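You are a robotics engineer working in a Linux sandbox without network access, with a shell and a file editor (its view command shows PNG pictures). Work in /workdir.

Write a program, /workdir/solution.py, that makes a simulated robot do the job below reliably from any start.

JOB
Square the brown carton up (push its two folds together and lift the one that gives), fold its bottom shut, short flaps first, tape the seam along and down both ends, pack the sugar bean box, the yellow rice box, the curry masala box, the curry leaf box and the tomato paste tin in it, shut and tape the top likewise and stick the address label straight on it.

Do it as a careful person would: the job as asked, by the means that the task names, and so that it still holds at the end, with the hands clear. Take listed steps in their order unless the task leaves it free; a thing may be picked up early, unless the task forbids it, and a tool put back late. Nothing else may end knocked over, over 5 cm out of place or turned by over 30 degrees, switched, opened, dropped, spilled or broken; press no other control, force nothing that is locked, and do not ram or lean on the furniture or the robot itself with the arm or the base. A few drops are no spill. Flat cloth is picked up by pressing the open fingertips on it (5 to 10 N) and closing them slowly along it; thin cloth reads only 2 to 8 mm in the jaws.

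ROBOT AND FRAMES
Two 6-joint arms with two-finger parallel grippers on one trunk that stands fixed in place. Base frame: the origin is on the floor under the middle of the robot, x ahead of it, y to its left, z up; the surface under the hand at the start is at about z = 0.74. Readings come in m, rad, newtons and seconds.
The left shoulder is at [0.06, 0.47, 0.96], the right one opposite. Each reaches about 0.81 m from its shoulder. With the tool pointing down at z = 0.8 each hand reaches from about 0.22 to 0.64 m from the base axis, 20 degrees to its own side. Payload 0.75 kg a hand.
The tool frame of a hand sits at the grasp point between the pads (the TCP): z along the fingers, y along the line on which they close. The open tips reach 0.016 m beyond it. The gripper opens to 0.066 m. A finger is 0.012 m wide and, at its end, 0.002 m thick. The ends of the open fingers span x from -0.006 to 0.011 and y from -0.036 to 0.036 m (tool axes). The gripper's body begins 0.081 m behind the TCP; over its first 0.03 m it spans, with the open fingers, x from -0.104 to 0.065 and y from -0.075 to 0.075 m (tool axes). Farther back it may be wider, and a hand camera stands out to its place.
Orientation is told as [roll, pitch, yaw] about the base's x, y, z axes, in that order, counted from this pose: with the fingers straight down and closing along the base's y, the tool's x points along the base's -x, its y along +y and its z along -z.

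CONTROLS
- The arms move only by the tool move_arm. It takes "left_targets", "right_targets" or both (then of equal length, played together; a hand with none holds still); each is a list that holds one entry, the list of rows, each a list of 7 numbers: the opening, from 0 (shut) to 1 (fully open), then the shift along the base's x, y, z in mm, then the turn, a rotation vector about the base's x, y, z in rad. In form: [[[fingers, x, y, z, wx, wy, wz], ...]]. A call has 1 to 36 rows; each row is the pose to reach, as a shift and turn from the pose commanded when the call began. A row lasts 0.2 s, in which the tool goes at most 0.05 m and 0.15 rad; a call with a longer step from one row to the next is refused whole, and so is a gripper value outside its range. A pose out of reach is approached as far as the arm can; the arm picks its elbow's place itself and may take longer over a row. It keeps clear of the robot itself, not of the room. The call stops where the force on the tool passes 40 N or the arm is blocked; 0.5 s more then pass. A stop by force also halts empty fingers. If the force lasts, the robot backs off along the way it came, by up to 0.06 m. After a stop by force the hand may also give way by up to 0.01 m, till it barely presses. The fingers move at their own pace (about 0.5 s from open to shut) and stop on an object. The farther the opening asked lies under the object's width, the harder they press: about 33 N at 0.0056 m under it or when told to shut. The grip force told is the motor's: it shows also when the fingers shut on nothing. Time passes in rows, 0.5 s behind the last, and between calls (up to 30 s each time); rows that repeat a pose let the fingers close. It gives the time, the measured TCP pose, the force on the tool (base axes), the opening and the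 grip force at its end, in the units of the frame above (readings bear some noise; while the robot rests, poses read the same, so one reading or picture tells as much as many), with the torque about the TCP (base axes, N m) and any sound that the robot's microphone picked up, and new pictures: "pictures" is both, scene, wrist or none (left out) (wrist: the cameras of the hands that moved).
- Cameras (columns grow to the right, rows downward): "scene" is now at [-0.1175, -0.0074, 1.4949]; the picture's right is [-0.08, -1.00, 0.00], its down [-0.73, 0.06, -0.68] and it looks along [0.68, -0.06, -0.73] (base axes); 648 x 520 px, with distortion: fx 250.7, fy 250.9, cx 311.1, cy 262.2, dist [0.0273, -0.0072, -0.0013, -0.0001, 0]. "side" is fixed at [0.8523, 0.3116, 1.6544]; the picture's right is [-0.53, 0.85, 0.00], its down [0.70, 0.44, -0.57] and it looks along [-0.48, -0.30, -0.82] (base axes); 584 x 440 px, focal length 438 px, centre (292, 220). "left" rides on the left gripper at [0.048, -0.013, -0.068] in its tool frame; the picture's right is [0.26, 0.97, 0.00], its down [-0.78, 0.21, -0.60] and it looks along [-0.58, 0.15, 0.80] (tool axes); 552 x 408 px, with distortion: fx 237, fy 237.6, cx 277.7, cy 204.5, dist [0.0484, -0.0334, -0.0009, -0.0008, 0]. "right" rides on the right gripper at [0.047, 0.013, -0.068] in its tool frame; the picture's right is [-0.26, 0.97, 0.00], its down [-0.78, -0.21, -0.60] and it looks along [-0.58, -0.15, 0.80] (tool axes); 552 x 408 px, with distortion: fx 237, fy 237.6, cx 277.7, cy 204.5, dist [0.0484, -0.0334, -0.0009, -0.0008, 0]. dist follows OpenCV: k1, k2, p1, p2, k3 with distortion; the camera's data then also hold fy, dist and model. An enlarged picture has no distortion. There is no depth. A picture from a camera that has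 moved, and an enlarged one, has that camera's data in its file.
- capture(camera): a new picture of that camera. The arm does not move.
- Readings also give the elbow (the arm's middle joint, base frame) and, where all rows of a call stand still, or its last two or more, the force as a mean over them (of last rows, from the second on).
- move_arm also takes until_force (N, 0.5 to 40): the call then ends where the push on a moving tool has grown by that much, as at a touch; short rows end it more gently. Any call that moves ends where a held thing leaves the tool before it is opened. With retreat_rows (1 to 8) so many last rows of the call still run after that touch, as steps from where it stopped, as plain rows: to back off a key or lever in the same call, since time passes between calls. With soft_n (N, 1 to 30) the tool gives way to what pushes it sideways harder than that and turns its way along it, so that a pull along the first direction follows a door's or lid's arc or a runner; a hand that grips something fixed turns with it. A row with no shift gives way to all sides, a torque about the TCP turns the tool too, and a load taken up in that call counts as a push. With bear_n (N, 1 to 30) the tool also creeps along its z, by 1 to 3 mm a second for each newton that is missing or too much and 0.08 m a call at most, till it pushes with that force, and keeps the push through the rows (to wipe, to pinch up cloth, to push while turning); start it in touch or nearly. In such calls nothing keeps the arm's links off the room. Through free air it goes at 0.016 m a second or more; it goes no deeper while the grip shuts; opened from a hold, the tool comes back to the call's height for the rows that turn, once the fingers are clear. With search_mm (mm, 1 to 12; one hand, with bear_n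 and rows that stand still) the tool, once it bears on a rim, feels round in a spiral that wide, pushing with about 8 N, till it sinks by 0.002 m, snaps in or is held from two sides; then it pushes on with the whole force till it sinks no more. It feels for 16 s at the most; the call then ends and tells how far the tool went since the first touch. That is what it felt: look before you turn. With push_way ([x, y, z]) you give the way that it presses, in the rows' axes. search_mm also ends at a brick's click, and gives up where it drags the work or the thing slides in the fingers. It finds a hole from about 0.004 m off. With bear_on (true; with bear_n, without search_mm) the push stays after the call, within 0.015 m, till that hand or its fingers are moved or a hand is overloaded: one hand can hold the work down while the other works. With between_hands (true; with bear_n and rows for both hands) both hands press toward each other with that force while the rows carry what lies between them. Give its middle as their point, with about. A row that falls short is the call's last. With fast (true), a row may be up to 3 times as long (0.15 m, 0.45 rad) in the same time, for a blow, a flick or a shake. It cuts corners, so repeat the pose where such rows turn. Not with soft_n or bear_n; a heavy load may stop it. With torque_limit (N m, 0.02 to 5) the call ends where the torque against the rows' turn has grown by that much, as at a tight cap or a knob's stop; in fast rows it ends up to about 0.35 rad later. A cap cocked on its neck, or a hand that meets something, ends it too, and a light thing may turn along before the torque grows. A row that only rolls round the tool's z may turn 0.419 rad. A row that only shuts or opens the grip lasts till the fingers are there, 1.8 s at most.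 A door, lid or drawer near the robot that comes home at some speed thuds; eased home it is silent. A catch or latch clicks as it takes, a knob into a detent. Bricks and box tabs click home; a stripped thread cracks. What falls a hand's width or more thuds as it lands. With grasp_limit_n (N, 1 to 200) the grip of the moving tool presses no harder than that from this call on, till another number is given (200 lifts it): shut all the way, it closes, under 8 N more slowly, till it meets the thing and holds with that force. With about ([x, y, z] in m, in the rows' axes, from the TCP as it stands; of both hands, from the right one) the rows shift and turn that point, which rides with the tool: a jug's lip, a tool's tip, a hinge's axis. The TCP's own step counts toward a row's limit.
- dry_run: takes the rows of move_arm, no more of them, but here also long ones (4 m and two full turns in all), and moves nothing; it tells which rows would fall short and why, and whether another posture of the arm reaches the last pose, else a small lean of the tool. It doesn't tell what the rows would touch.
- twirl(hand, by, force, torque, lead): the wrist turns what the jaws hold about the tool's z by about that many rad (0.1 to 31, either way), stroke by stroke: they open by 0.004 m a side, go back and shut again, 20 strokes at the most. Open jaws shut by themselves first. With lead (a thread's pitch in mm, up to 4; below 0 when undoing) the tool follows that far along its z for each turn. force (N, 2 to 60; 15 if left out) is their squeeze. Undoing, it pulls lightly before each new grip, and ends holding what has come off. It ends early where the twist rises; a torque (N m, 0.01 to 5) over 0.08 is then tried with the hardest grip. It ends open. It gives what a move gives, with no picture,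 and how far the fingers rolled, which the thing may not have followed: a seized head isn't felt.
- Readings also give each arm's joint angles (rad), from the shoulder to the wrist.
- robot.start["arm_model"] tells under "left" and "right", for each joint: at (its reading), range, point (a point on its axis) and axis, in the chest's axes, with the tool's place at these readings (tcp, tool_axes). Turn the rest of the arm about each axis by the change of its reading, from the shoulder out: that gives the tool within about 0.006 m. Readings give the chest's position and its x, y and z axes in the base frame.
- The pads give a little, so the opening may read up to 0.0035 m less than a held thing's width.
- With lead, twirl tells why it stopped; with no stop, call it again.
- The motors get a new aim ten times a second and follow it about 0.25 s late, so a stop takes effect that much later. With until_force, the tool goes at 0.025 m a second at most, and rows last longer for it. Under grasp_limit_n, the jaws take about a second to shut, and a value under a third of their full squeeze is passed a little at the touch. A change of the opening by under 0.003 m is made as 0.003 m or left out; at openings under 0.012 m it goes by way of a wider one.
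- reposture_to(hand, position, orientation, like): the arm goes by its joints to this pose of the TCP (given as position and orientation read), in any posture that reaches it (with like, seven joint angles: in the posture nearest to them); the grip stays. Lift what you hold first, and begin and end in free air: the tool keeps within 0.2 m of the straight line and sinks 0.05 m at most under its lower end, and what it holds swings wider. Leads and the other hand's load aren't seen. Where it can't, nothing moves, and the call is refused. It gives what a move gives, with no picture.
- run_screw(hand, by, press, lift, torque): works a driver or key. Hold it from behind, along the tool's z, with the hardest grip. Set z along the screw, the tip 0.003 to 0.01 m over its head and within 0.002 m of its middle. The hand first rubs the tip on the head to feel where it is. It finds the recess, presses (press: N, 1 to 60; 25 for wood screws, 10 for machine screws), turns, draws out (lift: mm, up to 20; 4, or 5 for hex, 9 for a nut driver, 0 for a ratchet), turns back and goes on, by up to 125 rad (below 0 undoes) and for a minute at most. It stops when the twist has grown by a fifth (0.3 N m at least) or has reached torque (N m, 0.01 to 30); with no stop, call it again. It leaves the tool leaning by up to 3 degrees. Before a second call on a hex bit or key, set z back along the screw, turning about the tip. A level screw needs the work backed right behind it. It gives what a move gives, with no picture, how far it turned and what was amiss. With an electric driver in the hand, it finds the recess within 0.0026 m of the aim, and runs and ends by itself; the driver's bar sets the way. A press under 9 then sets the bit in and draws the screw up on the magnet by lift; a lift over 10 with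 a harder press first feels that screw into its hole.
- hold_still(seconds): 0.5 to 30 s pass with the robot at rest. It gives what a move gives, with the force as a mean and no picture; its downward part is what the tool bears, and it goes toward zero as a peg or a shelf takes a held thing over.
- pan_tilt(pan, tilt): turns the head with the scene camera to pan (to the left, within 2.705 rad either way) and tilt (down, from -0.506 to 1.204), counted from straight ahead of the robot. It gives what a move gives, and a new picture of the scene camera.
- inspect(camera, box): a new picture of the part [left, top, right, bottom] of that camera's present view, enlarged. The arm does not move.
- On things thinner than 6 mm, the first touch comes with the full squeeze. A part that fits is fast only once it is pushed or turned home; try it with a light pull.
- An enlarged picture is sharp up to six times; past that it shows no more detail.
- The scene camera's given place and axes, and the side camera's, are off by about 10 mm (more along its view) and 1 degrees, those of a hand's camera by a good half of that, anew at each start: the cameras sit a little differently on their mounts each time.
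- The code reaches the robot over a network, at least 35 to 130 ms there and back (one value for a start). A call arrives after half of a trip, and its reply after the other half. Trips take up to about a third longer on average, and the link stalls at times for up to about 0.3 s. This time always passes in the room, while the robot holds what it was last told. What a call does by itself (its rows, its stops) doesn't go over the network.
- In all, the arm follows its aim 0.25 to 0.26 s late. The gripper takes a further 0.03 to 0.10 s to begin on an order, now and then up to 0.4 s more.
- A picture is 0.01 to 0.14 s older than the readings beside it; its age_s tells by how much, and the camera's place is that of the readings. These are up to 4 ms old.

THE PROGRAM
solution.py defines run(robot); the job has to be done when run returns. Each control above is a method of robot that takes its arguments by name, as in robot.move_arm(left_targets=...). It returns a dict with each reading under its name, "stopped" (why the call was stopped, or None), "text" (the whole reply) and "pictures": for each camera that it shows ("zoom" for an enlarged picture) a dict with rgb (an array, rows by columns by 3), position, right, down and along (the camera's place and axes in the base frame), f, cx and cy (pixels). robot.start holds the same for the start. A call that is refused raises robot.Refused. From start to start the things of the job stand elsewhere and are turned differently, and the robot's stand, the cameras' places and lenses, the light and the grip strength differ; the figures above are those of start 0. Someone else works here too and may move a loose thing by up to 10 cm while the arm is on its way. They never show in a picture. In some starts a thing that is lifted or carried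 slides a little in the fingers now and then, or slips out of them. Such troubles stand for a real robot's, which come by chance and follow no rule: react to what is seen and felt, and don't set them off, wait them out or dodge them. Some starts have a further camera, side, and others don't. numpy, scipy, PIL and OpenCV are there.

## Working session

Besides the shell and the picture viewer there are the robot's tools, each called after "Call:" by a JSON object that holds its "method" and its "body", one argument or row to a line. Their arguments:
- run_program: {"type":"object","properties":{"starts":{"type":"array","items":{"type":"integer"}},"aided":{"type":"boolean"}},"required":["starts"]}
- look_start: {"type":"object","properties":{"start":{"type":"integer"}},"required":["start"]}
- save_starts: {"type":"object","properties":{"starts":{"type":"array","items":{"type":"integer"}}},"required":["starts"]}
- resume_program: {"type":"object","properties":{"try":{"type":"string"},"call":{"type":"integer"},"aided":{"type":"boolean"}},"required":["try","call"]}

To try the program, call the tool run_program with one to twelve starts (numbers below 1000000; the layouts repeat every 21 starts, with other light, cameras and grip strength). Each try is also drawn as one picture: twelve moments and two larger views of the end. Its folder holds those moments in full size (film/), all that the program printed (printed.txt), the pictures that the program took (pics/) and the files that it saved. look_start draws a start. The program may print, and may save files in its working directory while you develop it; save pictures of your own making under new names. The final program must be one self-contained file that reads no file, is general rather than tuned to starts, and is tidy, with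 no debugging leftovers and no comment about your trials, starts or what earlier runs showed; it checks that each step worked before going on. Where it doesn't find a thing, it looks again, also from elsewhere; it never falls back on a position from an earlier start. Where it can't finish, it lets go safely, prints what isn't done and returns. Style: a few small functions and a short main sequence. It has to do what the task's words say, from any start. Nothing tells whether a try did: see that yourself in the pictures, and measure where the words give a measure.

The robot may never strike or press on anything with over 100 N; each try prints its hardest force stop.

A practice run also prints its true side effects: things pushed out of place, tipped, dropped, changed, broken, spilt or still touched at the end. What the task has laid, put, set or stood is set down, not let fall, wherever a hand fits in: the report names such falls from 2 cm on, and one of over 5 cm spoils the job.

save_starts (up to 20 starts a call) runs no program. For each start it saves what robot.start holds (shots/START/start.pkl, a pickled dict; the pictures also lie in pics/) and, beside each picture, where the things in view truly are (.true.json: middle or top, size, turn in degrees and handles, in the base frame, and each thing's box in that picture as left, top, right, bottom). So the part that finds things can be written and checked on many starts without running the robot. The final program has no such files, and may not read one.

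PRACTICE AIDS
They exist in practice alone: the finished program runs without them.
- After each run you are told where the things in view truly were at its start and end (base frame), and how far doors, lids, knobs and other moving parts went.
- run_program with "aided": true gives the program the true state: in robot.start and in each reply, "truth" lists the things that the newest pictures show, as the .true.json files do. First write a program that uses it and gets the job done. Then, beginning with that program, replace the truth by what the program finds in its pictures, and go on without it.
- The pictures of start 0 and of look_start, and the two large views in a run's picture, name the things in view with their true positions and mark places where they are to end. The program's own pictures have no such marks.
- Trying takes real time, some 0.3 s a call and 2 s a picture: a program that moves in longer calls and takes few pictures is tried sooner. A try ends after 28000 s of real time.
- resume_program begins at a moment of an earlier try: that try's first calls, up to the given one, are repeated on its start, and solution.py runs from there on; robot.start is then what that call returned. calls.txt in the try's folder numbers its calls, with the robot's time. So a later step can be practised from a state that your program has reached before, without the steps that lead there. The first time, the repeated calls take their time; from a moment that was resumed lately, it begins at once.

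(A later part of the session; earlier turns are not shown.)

```bash
cd /workdir && ls && ls dev && cat b.sh l.sh
```

```text
__pycache__
b.sh
dev
l.sh
mont.py
pics
runs
shots
solution.py
start0
tmp
box.py
core.py
dbg.py
e1.py
e10.py
e11.py
e12.py
e13.py
e14.py
e15.py
e16.py
e17.py
e18.py
e19.py
e2.py
e20.py
e21.py
e22.py
e23.py
e24.py
e25.py
e26.py
e27.py
e28.py
e29.py
e3.py
e30.py
e31.py
e32.py
e4.py
e5.py
e6.py
e7.py
e8.py
e9.py
fake.py
gun.py
job.py
kin0.py
tt.py
x0.py
#!/bin/bash
cat /workdir/dev/core.py /workdir/dev/dbg.py "$@" > /workdir/solution.py && python3 -m py_compile /workdir/solution.py
#!/bin/bash
d=$(ls -dt /workdir/runs/* | head -1); echo $d $(date +%H:%M); cut -c1-${1:-170} $d/log.txt
```

```bash
cd /workdir && cat dev/core.py
```

```text
import cv2
import numpy as np
from scipy.optimize import least_squares
from scipy.spatial.transform import Rotation

X, Y, Z = np.eye(3)
TABLE = 0.74
DOWN = np.diag([-1.0, 1.0, -1.0])
ROW_TIME = 0.2
JOINT_LIMITS = np.array([[-3.05, 3.05], [-1.81, 1.22], [0.04, 3.10], [-3.05, 3.05], [-1.83, 2.19], [-3.05, 3.05]])
JOINT_STIFFNESS = np.array([250.0, 270.0, 250.0, 80.0, 120.0, 60.0])


class Failed(Exception):
    """A step of the job could not be done."""


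# ---------------------------------------------------------------- geometry

def vec(*values):
    return np.array(values, float)


def norm(v):
    return float(np.linalg.norm(v))


def unit(v):
    return np.asarray(v, float) / np.linalg.norm(v)


def turn(rotation_vector):
    return Rotation.from_rotvec(rotation_vector).as_matrix()


def rot(axis, degrees):
    return turn(unit(axis) * np.radians(degrees))


def rotvec(R):
    return Rotation.from_matrix(R).as_rotvec()


def tool(along, closing):
    """Tool axes with the fingers pointing along one direction and closing along another."""
    z = unit(along)
    y = unit(closing - np.dot(closing, z) * z)
    return np.column_stack([np.cross(y, z), y, z])


def about_y(a):
    c, s = np.cos(a), np.sin(a)
    return np.array([[c, 0, s], [0, 1, 0], [-s, 0, c]])


def about_z(a):
    c, s = np.cos(a), np.sin(a)
    return np.array([[c, -s, 0], [s, c, 0], [0, 0, 1]])


def wrap(a, period=2 * np.pi):
    return (a + period / 2) % period - period / 2


# ---------------------------------------------------------------- arms

def chain(side, q):
    """Tool position and axes, and the points and axes of the six joints (side: 1 right, -1 left)."""
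    shoulder = vec(0.06, -0.47 * side, 0.96)
    upper = about_z(side * q[0]) @ about_y(q[1])
    elbow = shoulder + upper @ vec(0.0595, 0, 0.3)
    fore = upper @ about_y(q[2])
    wrist = elbow + 0.3 * fore[:, 2]
    hand = fore @ about_z(side * q[3]) @ about_y(q[4])
    points = np.array([shoulder, shoulder, elbow, wrist, wrist, wrist])
    axes = np.array([side * Z, upper[:, 1], upper[:, 1], side * fore[:, 2], hand[:, 1], side * hand[:, 2]])
    return wrist + 0.1998 * hand[:, 2], hand @ about_z(side * q[5]), points, axes


def joints_for(side, p, R, near=None):
    """Joint angles for a tool pose; of the two wrist postures, the one nearer to the given angles."""
    d = p - 0.1998 * R[:, 2] - vec(0.06, -0.47 * side, 0.96)
    upper, offset = np.hypot(0.0595, 0.3), np.arctan2(0.0595, 0.3)
    waist = np.arctan2(d[1], d[0])
    bend = np.arccos(np.clip((d @ d - upper ** 2 - 0.09) / (0.6 * upper), -1, 1))
    lean = np.arctan2(np.hypot(d[0], d[1]), d[2]) - np.arctan2(0.3 * np.sin(bend), upper + 0.3 * np.cos(bend))
    M = (about_z(waist) @ about_y(lean + bend)).T @ R
    options = [vec(side * waist, lean - offset, bend + offset, side * np.arctan2(f * M[1, 2], f * M[0, 2]),
                   f * np.arccos(np.clip(M[2, 2], -1, 1)), side * np.arctan2(f * M[2, 1], -f * M[2, 0]))
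               for f in (1, -1)]
    if near is None:
        return options[0]
    return min((near + wrap(q - near) for q in options), key=lambda q: norm(q - near))


class Arm:
    """One arm, with a model of how far its soft joints trail their command."""

    def __init__(self, name, side):
        self.name, self.side = name, side
        self.grip = 1.0
        self.offset = np.zeros(6)
        self.way = np.zeros(6)
        self.trim = np.zeros(6)
        self.load = (0.0, np.zeros(3))
        self.friction = vec(0.003, 0.018, 0.0075, 0.002, 0.003, 0.003)
        self.sag = vec(0, 0.0031, 0.0012, 0.012, 0.006, 0)
        self.doubt = [np.diag([(0.4 * f) ** 2, (0.3 * s) ** 2]) for f, s in zip(self.friction, self.sag)]

    def read(self, reply):
        n = self.name
        self.read_p = vec(*reply[n + '_position'])
        self.read_R = Rotation.from_euler('xyz', reply[n + '_orientation']).as_matrix() @ DOWN
        coarse = np.delete(vec(*reply[n + '_joint angles']), 2)
        fine = joints_for(self.side, self.read_p, self.read_R, coarse)
        self.q = (fine if np.abs(fine - coarse).max() < 0.008 else coarse) + self.offset
        self.p, self.R = chain(self.side, self.q)[:2]
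        self.force = vec(*reply[n + '_contact_force'])
        self.width = reply[n + '_gripper_width']

    def margin(self, q):
        """How far (rad) a posture is from joint limits and from a stretched elbow."""
        q = q - self.offset
        return min((q - JOINT_LIMITS[:, 0]).min(), (JOINT_LIMITS[:, 1] - q).min(), q[2] - 0.35)

    def follow(self, poses, q):
        """Joint angles along straight lines through the poses from posture q, and the margin of that way."""
        way, worst = [], self.margin(q)
        for p1, R1 in poses:
            p0, R0 = chain(self.side, q)[:2]
            spin = rotvec(R1 @ R0.T)
            count = int(max(norm(p1 - p0) / 0.03, norm(spin) / 0.12)) + 1
            for t in np.arange(1, count + 1) / count:
                last, q = q, joints_for(self.side, p0 + t * (p1 - p0), turn(t * spin) @ R0, q)
                worst = min(worst, self.margin(q), max(0.6 - np.abs(q - last).max(), 0.03))
            way.append(q)
        return way, worst

    def posture(self, poses):
        """The wrist posture at the first pose from which all the poses are best reached, and its margin."""
        q = joints_for(self.side, *poses[0])
        options = [q, wrap(q * [1, 1, 1, 1, -1, 1] + [0, 0, 0, np.pi, 0, np.pi])]
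        margins = [self.follow(poses, q)[1] for q in options]
        best = int(np.argmax([min(m, 0.3) - 0.01 * np.abs(q[[3, 5]]).sum() for m, q in zip(margins, options)]))
        return options[best], margins[best]

    def terms(self, q, way):
        """Per joint: friction term, own weight's torque, and the give under what the hand carries."""
        p, R, points, axes = chain(self.side, q)

        def torque(weight, at):
            return np.einsum('ij,ij->i', axes, np.cross(at - points, weight * Z))

        own = (torque(3.9, points[2]) * [1, 1, 0, 0, 0, 0]
               + torque(9.8, (points[2] + points[3]) / 2) * [1, 1, 1, 0, 0, 0] + torque(8.8, p - 0.12 * R[:, 2]))
        carried = torque(self.load[0], p + R @ self.load[1])
        drag = way * vec(1, 0.62 + 0.06 * abs(own[1] + carried[1]), 1, 1, 1, 1)
        return drag, own, carried / JOINT_STIFFNESS

    def lead(self, q, way):
        """How far the command has to lie beyond the joint angles wanted."""
        drag, own, give = self.terms(q, way)
        return self.friction * drag + self.sag * own + give

    def command(self, q, way):
        return chain(self.side, q - self.offset + self.lead(q, way) + self.trim)[:2]

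    def observed_lead(self):
        return joints_for(self.side, *self.sent, self.q) + self.offset - self.q

    def learn(self, moved):
        """Refine the joint model after a move through free air."""
        miss = self.observed_lead() - self.lead(self.q, self.way)
        drag, own, _ = self.terms(self.q, self.way)
        for i in np.flatnonzero(moved & (np.abs(miss) < 0.025)):
            h = vec(drag[i], own[i])
            gain = self.doubt[i] @ h / (h @ self.doubt[i] @ h + 0.003 ** 2)
            self.friction[i] += gain[0] * miss[i]
            self.sag[i] += gain[1] * miss[i]
            self.doubt[i] = self.doubt[i] - np.outer(gain, h @ self.doubt[i])

    def aim_at(self, q):
        self.aim_q = q
        self.aim_p, self.aim_R = chain(self.side, q)[:2]

    def resume_from_reading(self):
        """After a stop the command is not told; take it from where the arm rests."""
        self.way, self.trim = np.zeros(6), np.zeros(6)
        self.aim_at(self.q)
        self.sent = self.command(self.q, self.way)


def lay_rows(paths, speed, spin, by_joints):
    """Cut each arm's waypoints (position, axes, grip; None keeps a value) into rows of joint angles and grip."""
    now = {a: (a.aim_p, a.aim_R, a.grip, a.aim_q) for a in paths}
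    rows = {a: [] for a in paths}
    for k in range(max(map(len, paths.values()))):
        goal, count = {}, 1.0
        for a, path in paths.items():
            given = tuple(path[min(k, len(path) - 1)]) + (None, None)
            p, R, grip = (old if new is None else new for new, old in zip(given[:3], now[a]))
            q = joints_for(a.side, p, R, None if by_joints else now[a][3])
            goal[a] = (p, R, grip, q)
            count = max(count, norm(p - now[a][0]) / speed / ROW_TIME, norm(rotvec(R @ now[a][1].T)) / spin / ROW_TIME,
                        np.abs(q - now[a][3]).max() / spin / ROW_TIME if by_joints else 0)
        count = int(np.ceil(count - 1e-6))
        for a in paths:
            (p0, R0, _, q0), (p1, R1, grip, q1) = now[a], goal[a]
            q = q0
            for t in np.arange(1, count + 1) / count:
                q = q0 + t * (q1 - q0) if by_joints else joints_for(
                    a.side, p0 + t * (p1 - p0), turn(t * rotvec(R1 @ R0.T)) @ R0, q)
                rows[a].append((q, grip))
            now[a] = (p1, R1, grip, q)
    return rows


class Rig:
    """The robot: both arms and the cameras."""

    def __init__(self, robot):
        self.robot = robot
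        self.left, self.right = Arm('left', -1), Arm('right', 1)
        self.arms = (self.left, self.right)
        self.note(robot.start)

    def note(self, reply):
        if 'left_position' in reply:
            for arm in self.arms:
                arm.read(reply)
        return reply

    def call(self, name, **arguments):
        return self.note(getattr(self.robot, name)(**arguments))

    def anchor(self, arm, p=None, R=None, like=None):
        """Go to an absolute pose in free air, so that the command is known exactly."""
        q = joints_for(arm.side, arm.aim_p if p is None else p, arm.aim_R if R is None else R,
                       arm.q if like is None else like)
        arm.way, arm.trim = np.zeros(6), np.zeros(6)
        p, R = arm.command(q, arm.way)
        self.call('reposture_to', hand=arm.name, position=p.tolist(), like=np.insert(q, 2, 0).tolist(),
                  orientation=Rotation.from_matrix(R @ DOWN).as_euler('xyz').tolist())
        arm.sent = (p, R)
        arm.aim_at(q)

    def play(self, rows, **options):
        """Send rows of (joint angles, grip, friction way); False if the robot stopped them."""
        poses = {a: [a.sent] for a in rows}
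        plan = {a: [] for a in rows}
        for k in range(len(next(iter(rows.values())))):
            goal = {a: a.command(rows[a][k][0], rows[a][k][2]) for a in rows}
            parts = int(max(max(norm(goal[a][0] - poses[a][-1][0]) / 0.049,
                                norm(rotvec(goal[a][1] @ poses[a][-1][1].T)) / 0.148) for a in rows)) + 1
            for a in rows:
                (p0, R0), (p1, R1) = poses[a][-1], goal[a]
                for t in np.arange(1, parts + 1) / parts:
                    poses[a].append((p0 + t * (p1 - p0), turn(t * rotvec(R1 @ R0.T)) @ R0))
                    plan[a].append((poses[a][-1], rows[a][k]))
        total = len(next(iter(plan.values())))
        for part in np.array_split(np.arange(total), -(-total // 36)):
            targets = {a.name + '_targets': [[[float(plan[a][k][1][1]), *(1000 * (plan[a][k][0][0] - a.sent[0])).tolist(),
                                               *rotvec(plan[a][k][0][1] @ a.sent[1].T).tolist()] for k in part]]
                       for a in rows}
            reply = self.call('move_arm', **targets, **options)
            for a in rows:
                a.sent, (q, a.grip, a.way) = plan[a][part[-1]]
                a.aim_at(joints_for(a.side, *chain(a.side, q)[:2], a.q))
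            if reply['stopped'] or 'out of reach' in reply['text']:
                for a in rows:
                    a.resume_from_reading()
                return False
        return True

    def move(self, paths, speed=0.2, spin=0.7, hold=0, free=False, by_joints=False, **options):
        """Move the arms through their waypoints together; free says that they touch nothing at the end."""
        rows, travel = {}, {}
        for arm, laid in lay_rows(paths, speed, spin, by_joints).items():
            q0, way, run = arm.aim_q, arm.way, np.zeros(6)
            rows[arm] = []
            for q, grip in laid + laid[-1:] * hold:
                step = q - q0
                run = np.where(step * run < 0, step, run + step)
                q0, way = q, np.clip(way + step / 0.0015, -1, 1)
                rows[arm].append((q, grip, way))
            travel[arm] = np.abs(run) > 0.03
            if free:
                arm.trim = np.zeros(6)
        done = self.play(rows, **options)
        if done and free:
            for arm in paths:
                arm.learn(travel[arm])
        return done

    def go(self, arm, p=None, R=None, grip=None, **options):
        return self.move({arm: [(p, R, grip)]}, **options)

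    def shift(self, arm, d, **options):
        return self.go(arm, arm.aim_p + d, **options)

    def glide(self, arm, p, R, like=None):
        """Through free air: straight where the wrist allows it, else by the joints."""
        (q,), margin = arm.follow([(p, R)], arm.aim_q)
        if margin > 0.05 and (like is None or norm(q - like) < 0.1):
            if not self.go(arm, p, R, speed=0.25, free=True):
                raise Failed(f'the {arm.name} hand was stopped on its way')
        else:
            self.anchor(arm, p, R, arm.posture([(p, R)])[0] if like is None else like)

    def reach(self, arm, poses, grip=None, height=1.08):
        """Travel above everything to the first of the poses, in a posture that suits them all."""
        p, R = poses[0]
        above = vec(p[0], p[1], max(height, p[2]))
        q, margin = arm.posture(poses)
        if margin < 0:
            raise Failed(f'the {arm.name} hand cannot reach {np.round(p, 2)}')
        if arm.aim_p[2] < height - 0.01:
            self.glide(arm, vec(arm.aim_p[0], arm.aim_p[1], height), arm.aim_R)
        if grip is not None and grip != arm.grip:
            self.go(arm, grip=grip)
        high = joints_for(arm.side, above, R, q)
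        self.glide(arm, above, R, high if arm.margin(high) > 0.05 else None)
        self.glide(arm, p, R, q)

    def settle(self, *arms, within=0.0015, tries=2):
        """In free air, take out what is left of the joints' lag."""
        for _ in range(tries):
            rows = {}
            for a in arms:
                if norm(a.aim_p - a.p) > within or norm(rotvec(a.aim_R @ a.R.T)) > 8 * within:
                    error = a.aim_q - a.q
                    way = np.where(np.abs(error) > 0.0015, np.sign(error), a.way)
                    seen = a.observed_lead() - a.lead(a.q, a.way)
                    a.trim = np.where(way * a.way > 0, seen, 0.3 * seen).clip(-0.03, 0.03)
                    rows[a] = [(a.aim_q, a.grip, way)] * 2
            if rows:
                self.play(rows)


# ---------------------------------------------------------------- cameras

def camera_axes(pic):
    return np.column_stack([pic['right'], pic['down'], pic['along']])


def moved_camera(pic, shift, rotation):
    R = turn(rotation)
    return dict(pic, position=pic['position'] + shift, right=R @ pic['right'], down=R @ pic['down'],
                along=R @ pic['along'])


def project(pic, points):
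    d = (np.asarray(points, float) - pic['position']) @ camera_axes(pic)
    depth = np.maximum(d[..., 2], 1e-3)
    x, y = d[..., 0] / depth, d[..., 1] / depth
    if 'dist' in pic:
        k1, k2, p1, p2, k3 = pic['dist']
        r = np.minimum(x * x + y * y, 2.6)
        s = 1 + r * (k1 + r * (k2 + r * k3))
        x, y = x * s + 2 * p1 * x * y + p2 * (r + 2 * x * x), y * s + p1 * (r + 2 * y * y) + 2 * p2 * x * y
    return np.stack([pic['cx'] + pic['f'] * x, pic['cy'] + pic.get('fy', pic['f']) * y], -1)


def rays(pic, pixels):
    K = np.array([[pic['f'], 0, pic['cx']], [0, pic.get('fy', pic['f']), pic['cy']], [0, 0, 1.0]])
    xy = cv2.undistortPoints(np.asarray(pixels, float).reshape(-1, 1, 2), K,
                             np.asarray(pic.get('dist', np.zeros(5)), float)).reshape(-1, 2)
    d = np.c_[xy, np.ones(len(xy))] @ camera_axes(pic).T
    return (d / np.linalg.norm(d, axis=1)[:, None]).reshape(np.shape(pixels)[:-1] + (3,))


def on_level(pic, pixels, z):
    d = rays(pic, pixels)
    return pic['position'] + d * ((z - pic['position'][2]) / d[..., 2])[..., None]


def sample(image, pixels):
    pixels = np.asarray(pixels, np.float32)
    grid = pixels.reshape(-1, pixels.shape[-2], 2) - np.float32(0.5)
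    return cv2.remap(image, grid[..., 0], grid[..., 1], cv2.INTER_LINEAR).reshape(pixels.shape[:-1] + image.shape[2:])
```

```bash
cd /workdir && cat dev/dbg.py dev/box.py dev/gun.py dev/tt.py dev/job.py
```

```text
# ---- development helpers
import pickle, os
np.set_printoptions(precision=4, suppress=True, linewidth=200)
_log=open('log.txt','w',buffering=1)
def log(*a): print(*a,file=_log)
class DRig(Rig):
    def __init__(s,robot,ck=None):
        s.T={}; s.n=0; s.cams=robot.start['pictures'] ; s.k={}
        Rig.__init__(s,robot)
        if ck:
            d=pickle.load(open('/workdir/runs/'+ck+'.pkl','rb'))
            s.left.__dict__.update(d.pop('left')); s.right.__dict__.update(d.pop('right')); s.__dict__.update(d)
    def note(s,r):
        s.last=r; s.t=r.get('t',getattr(s,'t',0))
        for t in r.get('truth') or []: s.T[t['name'].replace('brown carton ','')]=t
        if r.get('stopped'): log(f'[{s.n}]  STOP',r['stopped'][:130])
        extra=[l for l in r['text'].split('\n') if not l.startswith(('left_','right_','t:','chest','head','left joints','right joints','stop')) and 'times; it' not in l and l and l!='taken']
        if extra: log(f'[{s.n}]  text:',str(extra)[:300])
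        return Rig.note(s,r)
    def call(s,name,**kw):
        s.n+=1; return Rig.call(s,name,**kw)
    def show(s,tag='',*hs):
        for h in hs or s.arms:
            log(f'[{s.n}] {tag} {h.name[0]} p{np.round(h.p,3)} dp{np.round((h.p-h.aim_p)*1000).astype(int)} dR{np.round(np.degrees(rotvec(h.R@h.aim_R.T)),1)} f{np.round(h.force).astype(int)} w{h.width} q{np.round(h.q,1)}')
    def snap(s,cam,box=None):
        r=s.call('inspect',camera=cam,box=[int(b) for b in box]) if box else s.call('capture',camera=cam)
        return r['pictures']['zoom' if box else cam]
    def zoom(s,cam,p,half):
        c=s.cams[cam]; u,v=project(c,p); H,W=c['rgb'].shape[:2]; a=c['f']*half/((p-c['position'])@c['along']); b=a*H/W
        return s.snap(cam,[max(0,u-a),max(0,v-b),min(W,u+a),min(H,v+b)])
    def ang(s,tag=''):
        sh=lambda n:''.join(w[0] if w!='back' else 'k' for w in n.split()[2:])
        log(f'[{s.n}]',tag,' '.join(sorted(f"{sh(t['name'])}={t['now']:.1f}" for t in s.last.get('truth',[]) if 'now' in t)),*[(t['centre'],t['yaw'],t['tilt']) for t in s.last.get('truth',[]) if t['name']=='brown carton'])
    def thing(s,name):
        t=[t for t in s.last.get('truth',[]) if name in t['name']]
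        log(f'[{s.n}]',[{k:v for k,v in a.items() if k!='name'} for a in t])
    def save(s):
        d=dict(s.__dict__); d.pop('robot'); d.pop('last'); d.pop('arms'); d['left']=s.left.__dict__; d['right']=s.right.__dict__
        pickle.dump(d,open(f'ck{s.n}.pkl','wb')); log('checkpoint',s.n)
def rectify(c,o,a,b,na,nb,step):
    A,B=np.meshgrid(np.arange(-na,na+1)*step,np.arange(-nb,nb+1)*step)
    return sample(c['rgb'],project(c,o+A[...,None]*a+B[...,None]*b))
def park(g):
    for h in g.arms: g.anchor(h,vec(.33,-.42*h.side,1.05),DOWN)
def flat_truth(g):
    c=g.T['brown carton']; a=np.radians(c['yaw']); u=vec(np.cos(a),np.sin(a),0); C=vec(*c['centre']); C[2]=TABLE
    return C,u,np.cross(Z,u)
def hand_zoom(g,arm,p,half):
    c=g.k.get('cam'+arm.name)
    if c is None:
        pic=g.snap(arm.name); c=g.k['cam'+arm.name]=(pic,arm.p.copy(),arm.R.copy())
    pic,p0,R0=c; q=p0+R0@arm.R.T@(p-arm.p); u,v=project(pic,q); a=pic['f']*half/((q-pic['position'])@pic['along']); b=a*.74
    return g.snap(arm.name,[max(0,u-a),max(0,v-b),min(552,u+a),min(408,v+b)])
def cam_pose(g,arm,target,direction,dist,up=Z):
    if 'cam'+arm.name not in g.k: g.k['cam'+arm.name]=(g.snap(arm.name),arm.p.copy(),arm.R.copy())
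    c,p0,R0=g.k['cam'+arm.name]
    A=R0.T@camera_axes(c); t=R0.T@(c['position']-p0)
    z=unit(direction); y=unit(-up+np.dot(up,z)*z); Rc=np.column_stack([np.cross(y,z),y,z])
    R=Rc@A.T; return target-dist*z-R@t,R
CAL11=dict(left=([-0.0355, -0.0058, 0.0098, 0.0986, -0.0111, 0.0334],[0.0044, 0.004, -0.0051, 0.002, -0.0013, -0.0019]),right=([0.015, 0.0105, -0.0099, -0.0582, 0.0137, -0.0078],[-0.0062, -0.0012, 0.0034, 0.0018, 0.0074, -0.0005]))
def set_cal(g,cal=CAL11):
    for a in g.arms:
        d=vec(*cal[a.name][0])-a.offset; a.offset=a.offset+d; a.q=a.q+d; a.p,a.R=chain(a.side,a.q)[:2]; a.aim_at(a.aim_q+d); a.mount=vec(*cal[a.name][1])
def box_truth(g,snap=True):
    if snap: g.snap('scene')
    T={t['name'].replace('brown carton ',''):t for t in g.last['truth']}
    if 'back wall' in T:
        t=T['back wall']; c=vec(*t['centre']); b=unit(t['axis']); u=vec(*t['pivot'])-c; u=unit(u-b*(u@b)); w=np.cross(u,b)
        if 'brown carton' in T:
            if w@(c-vec(*T['brown carton']['centre']))<0: w=-w
            return (c+vec(*T['brown carton']['centre']))/2,u,w,b
        return c-.085*w,u,w,b
    for n,s in (('left wall',1),('right wall',-1)):
        if n in T:
            t=T[n]; c=vec(*t['centre']); b=unit(t['axis']); w=s*(vec(*t['pivot'])-c); w=unit(w-b*(w@b)); u=np.cross(b,w)
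            return c+s*.12*u,u,w,b
    raise Failed(str(list(T)))
def clamp_pose(side,at,axis,up,tilt,gap,roll):
    t=np.radians(tilt); R=tool(-side*axis*np.cos(t)-up*np.sin(t),roll*np.cross(axis,up))
    return at+side*axis*(.122+gap+.0085*abs(np.sin(t)))-R@vec(.0025,0,.016),R
def clamp_turn(g,A0,axis,degrees,A1,high,tilts,yaw=0,sq=.016,grip=1.):
    """Press both hands on the end walls at A0 (axis: left to right), roll the box away from the robot, set it down with that point at A1."""
    L,R=g.arms
    def pose(a,f,z,gap,roll):
        Q=rot(Z,yaw*f)@rot(-axis,degrees*f); at=A0+(A1-A0)*f; at[2]=z
        return clamp_pose(a.side,at,Q@axis,Q@Z,tilts[0]+f*(tilts[1]-tilts[0]),gap,roll)
    n=int(abs(degrees)/15)
    way=[(0,A0[2])]+[(k/n,max(A0[2]+.02,high-.04) if k==0 else high) for k in range(n+1)]+[(1,A1[2])]
    roll={}
    for a in g.arms:
        m={r:a.posture([pose(a,f,z,0,r) for f,z in way]) for r in (1,-1)}; log(a.name,m,{r:pose(a,0,1,0,r)[1][2,0].round(1) for r in m})
        roll[a]=max(m,key=lambda r:min(m[r][1],.25)-.1*pose(a,0,1,0,r)[1][2,0])
    for a in g.arms: g.reach(a,[pose(a,0,A0[2],.025,roll[a])]+[pose(a,f,z,0,roll[a]) for f,z in way],grip)
    g.move({a:[pose(a,0,A0[2],.012,roll[a])] for a in g.arms},speed=.05,free=True); g.settle(L,R); gap=0
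    lag=lambda ax:sum(-a.side*(a.aim_p-a.p)@ax for a in g.arms)
    for k in range(6):
        g.move({a:[pose(a,0,A0[2],gap,roll[a])] for a in g.arms},speed=.03); log('lag',gap,round(lag(axis),4),L.force,R.force)
        if lag(axis)>sq-.003: break
        gap-=min(.006,(sq-lag(axis))/2)
    g.snap('scene'); g.ang()
    for k in range(1,len(way),2):
        g.move({a:[pose(a,f,z,gap,roll[a]) for f,z in way[k:k+2]] for a in g.arms},speed=.1,spin=.5); f=way[k:k+2][-1][0]; ax=rot(Z,yaw*f)@axis; l=lag(ax); gap+=max(-.004,(l-sq)/3)
        o,u,w,b=box_truth(g); log('turn',f,'lag',round(l,4),o.round(3),u.round(2),b.round(2),L.q.round(1),R.q.round(1))
    g.move({a:[pose(a,1,A1[2],.03,roll[a])] for a in g.arms},speed=.06)
def rim_truth(g):
    O,u,w,b=box_truth(g); m=unit(u*[1,1,0]); m=m*-np.sign(m[0]); log('box',O.round(3),m.round(3)); return O+.05*Z,m
ROLLER=vec(.232,-.036,0)
def gun_truth(g):
    t=g.T['red tape gun']; a=np.radians(t['yaw']); d=vec(np.cos(a),np.sin(a),0)
    return vec(*t['handles'][0])+d*.005,np.column_stack([d,np.cross(Z,d),Z])
def take_gun(g,beta,at,flip=1,deep=.006):
    R=g.right; H,G=gun_truth(g); d,e,s=G.T; b=np.radians(beta)
    Rt=tool(-Z*np.cos(b)+d*np.sin(b),flip*e); p=H+d*at-Z*deep
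    g.anchor(R,p+Z*.12,Rt); g.go(R,p+Z*.05,free=True); g.go(R,p,speed=.08,free=True); g.show('at',R)
    g.go(R,grip=0,hold=4); g.show('shut',R); g.k['home']=(p,Rt)
    g.k['A']=R.R.T@G; g.k['t']=R.R.T@(H+G@ROLLER-R.p)
def gun_pose(g,roller,m,alpha):
    a=np.radians(alpha); d=-Z*np.cos(a)-m*np.sin(a); e=-m*np.cos(a)+Z*np.sin(a)
    Rt=np.column_stack([d,e,np.cross(d,e)])@g.k['A'].T
    return roller-Rt@g.k['t'],Rt
def gun_state(g,tag=''):
    t=g.T['red tape gun']; R=g.right; G=R.R@g.k['A']; H=R.p+R.R@g.k['t']-G@ROLLER
    log(tag,'handle',(G.T@(vec(*t['handles'][0])-H)*1000).round(),'centre',(G.T@(vec(*t['centre'])-H)*1000).round(),'tilt',t['tilt'],'f',R.force.round(),'w',R.width)
def gun_measure(g):
    """re-estimate the pivot of the gun in the hand from truth"""
    g.snap('scene'); t=g.T['red tape gun']; R=g.right
    A0,t0,c0,h0=g.k['gun0']; obs=[R.R.T@(vec(*t['centre'])-R.p),R.R.T@(vec(*t['handles'][0])-R.p)]
    f=lambda x:np.r_[rot(Y,x[0])@c0+x[1:]-obs[0],rot(Y,x[0])@h0+x[1:]-obs[1],x[1:]*.05]
    x=least_squares(f,np.zeros(4)).x; g.k['A']=rot(Y,x[0])@A0; g.k['t']=rot(Y,x[0])@t0+x[1:]; log('pivot',x.round(4),np.abs(f(x)).max().round(4))
def take_gun2(g,beta=28,at=.045,deep=.006):
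    R=g.right; g.snap('scene'); H,G=gun_truth(g); d,e,s=G.T; b=np.radians(beta); t=g.T['red tape gun']
    Rt=tool(-Z*np.cos(b)+d*np.sin(b),e); p=H+d*at-Z*deep
    g.reach(R,[(p+Z*.06,Rt),(p,Rt)],1.,height=1.); g.go(R,p,speed=.08,free=True); g.settle(R)
    g.go(R,grip=0,hold=4); g.show('shut',R); g.k['home']=(p,Rt); loc=lambda v:R.R.T@(vec(*v)-R.p)
    g.k['A']=R.R.T@G; g.k['t']=loc(H+G@ROLLER); g.k['gun0']=(g.k['A'],g.k['t'],loc(t['centre']),loc(t['handles'][0]))
    R.load=(4.,loc(t['centre'])); g.go(R,p+Z*.12,speed=.1); gun_measure(g)
def tape_way(top,m,press=.004):
    """roller centres and lean"""
    r=.0125-press; far=top-m*.122+Z*.0025; near=top+m*.122+Z*.0025
    arc=lambda c,a:c+r*(Z*np.cos(np.radians(a))+m*np.sin(np.radians(a)))
    return dict(off=(far-m*.04-Z*.055,5),start=(far-m*r-Z*.055,5),up=(far-m*r-Z*.02,5),c1=(arc(far,-90),5),c2=(arc(far,-45),10),c3=(arc(far,0),15),mid=(arc(far,0)+m*.09,20),
      late=(arc(near,0)-m*.07,35),e1=(arc(near,0),52),e2=(arc(near,45),55),e3=(arc(near,90),55),down=(arc(near,90)-Z*.055,55))

def take_gun3(g,beta=44,at=.04,deep=.006):
    R=g.right; g.snap('scene'); H,G=gun_truth(g); d,e,s=G.T; t=g.T['red tape gun']; p=H+d*at-Z*deep
    for tilt in (0,2,-2,4,-4,6,-6):
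        Rt=rot(d,tilt)@tool(rot(e,-beta)@-Z,-e); way=[(p+Z*.05,Rt),(p,Rt)]
        if R.posture(way)[1]>.025: break
    log('tilt',tilt,R.posture(way))
    g.reach(R,way,1.,height=.95); g.go(R,p,speed=.08,free=True); g.settle(R)
    g.go(R,grip=0,hold=4); g.show('shut',R); g.k['home']=(p,Rt); g.snap('scene'); H,G=gun_truth(g); t=g.T['red tape gun']; loc=lambda v:R.R.T@(vec(*v)-R.p)
    g.k['A']=R.R.T@G; g.k['t']=loc(H+G@ROLLER); g.k['gun0']=(g.k['A'],g.k['t'],loc(t['centre']),loc(t['handles'][0]))
    R.load=(4.,loc(t['centre'])); g.go(R,p+Z*.05,speed=.06); gun_measure(g); g.show('lift',R)
def tape_tools(g):
    L,R=g.arms; far,m=g.k['far']; w=np.cross(m,Z); B=np.array([m,w,Z])
    def to(along,up,a,pic=False,speed=.04,say=True,side=0):
        c=far+m*along+Z*up+w*(.003+side); ok=g.go(R,*gun_pose(g,c,m,a),speed=speed,spin=.4,hold=1); roller=R.p+R.R@g.k['t']
        if pic: g.zoom('scene',roller,pic)
        if say: log(g.n,round(along,3),round(up,3),a,(B@(roller-c)*1000).round(),(B@R.force).round(),[(t['centre'],t['yaw']) for t in g.last['truth'] if t['name']=='brown carton'] if pic else '')
    return far,m,w,to
LENGTH, WIDTH, WALL, FLAP = 0.24, 0.17, 0.10, 0.085
SPOT = vec(0.35, -0.02, TABLE)


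def camera_up(along, closing, up=Z):
    """Of the two tool postures for these directions, the one with the hand's camera on the given side."""
    return min((tool(along, s * closing) for s in (1, -1)), key=lambda R: R[:, 0] @ up)


def stand_up(rig, centre, u, spot):
    """Pinch the short bottom flaps of the lying tube and stand it on its top flaps, with its length along x."""
    n = np.cross(Z, u)
    yaw = -np.degrees(np.arctan2(u[0], -u[1]))
    R = camera_up(rot(u, -33) @ n, u)
    hold = {a: a.side * u * LENGTH / 2 - 0.114 * n + 0.035 * Z for a in rig.arms}

    def carried(arm, share, clear, twist=0):
        Q = rot(Z, yaw * share + twist) @ rot(u, -90 * share)
        middle = centre + (spot - 0.04 * X * (1 - twist / 70) - centre) * share
        middle[2] = TABLE + clear + 0.136 * np.sin(share * np.pi / 2) + 0.087 * np.cos(share * np.pi / 2)
        return middle + Q @ hold[arm], Q @ R

    steps = [(s, 0.055 - 0.04 * s) for s in np.linspace(0, 1, 7)] + [(1, 0)]
    twists = [carried(rig.left, 1, 0, t) for t in np.linspace(0, 70, 10)]
    for arm in rig.arms:
        p = centre + hold[arm]
        way = [(p - 0.06 * R[:, 2], R), (p, R)] + [carried(arm, *s) for s in steps]
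        rig.reach(arm, way + twists * (arm is rig.left), 0.6)
    rig.move({a: [(centre + hold[a],)] for a in rig.arms}, speed=0.06, free=True)
    rig.settle(*rig.arms)
    rig.move({a: [(None, None, 0)] for a in rig.arms}, hold=4)
    rig.move({a: [carried(a, *s) for s in steps] for a in rig.arms}, speed=0.1, spin=0.5)
    rig.show()
    rig.go(rig.right, grip=0.5, hold=2)
    rig.shift(rig.right, -0.06 * rig.right.aim_R[:, 2], speed=0.08)
    rig.shift(rig.right, vec(-0.05, -0.15, 0.05))
    rig.move({rig.left: twists}, speed=0.1, spin=0.5)
    rig.go(rig.left, grip=0.5, hold=2)
    rig.shift(rig.left, -0.06 * rig.left.aim_R[:, 2], speed=0.08)


def fold_pair(rig, hinges, angle, seconds):
    """Fold two facing flaps in at once and hold them.

    hinges gives each arm a point of its hinge, the outward way, and the tool axes for an angle of the flap."""
    def pose(arm, degrees, off=0.005):
        point, out, axes = hinges[arm]
        t, R = np.radians(degrees), axes(degrees)
        r = np.interp(degrees, (55, 100), (0.07, 0.045))
        tip = point + r * (Z * np.cos(t) - out * np.sin(t)) + off * (out * np.cos(t) + Z * np.sin(t))
        return tip - 0.016 * R[:, 2], R

    angles = np.linspace(0, angle, 12)
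    for arm in hinges:
        rig.reach(arm, [pose(arm, 0, 0.03)] + [pose(arm, a) for a in angles], 0, height=pose(arm, 0)[0][2] + 0.045)
    if not rig.move({arm: [pose(arm, a) for a in angles] for arm in hinges}, speed=0.08):
        raise Failed('a hand was stopped while folding')
    rig.snap('scene'); rig.ang('held'); rig.show()
    rig.call('hold_still', seconds=seconds)
    rig.move({arm: [pose(arm, a) for a in np.linspace(angle, 30, 6)] + [(pose(arm, 0)[0] + 0.04 * Z,)]
              for arm in hinges}, speed=0.1)


def fold_flaps(rig, top, m):
    """Fold the short flaps in until they stay, then crease the long ones; top is the middle of the rim."""
    w = np.cross(m, Z)
    low = top - 0.004 * Z

    def far(angle):
        lean = np.interp(angle, (0, 45, 90), (0.2, 0.33, 0.25)) * m - np.interp(angle, (0, 15, 45), (0.35, 0.3, 0)) * w
        return camera_up(-Z - lean, w, -m)

    fold_pair(rig, {rig.left: (low + m * LENGTH / 2, m, lambda angle: camera_up(-Z - np.interp(angle, (60, 130), (0.5, 0.1)) * m, w, m)),
                    rig.right: (low - m * LENGTH / 2, -m, far)}, 162, 8)
    rig.snap('scene'); rig.ang('short'); rig.save(); top,m=rim_truth(rig); w=np.cross(m,Z)
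    fold_pair(rig, {a: (top - a.side * w * WIDTH / 2, -a.side * w, lambda _, a=a: camera_up(-Z + 0.8 * a.side * w, m, -a.side * w))
                    for a in rig.arms}, 93, 8)
    rig.snap('scene'); rig.ang('long'); rig.save()
```

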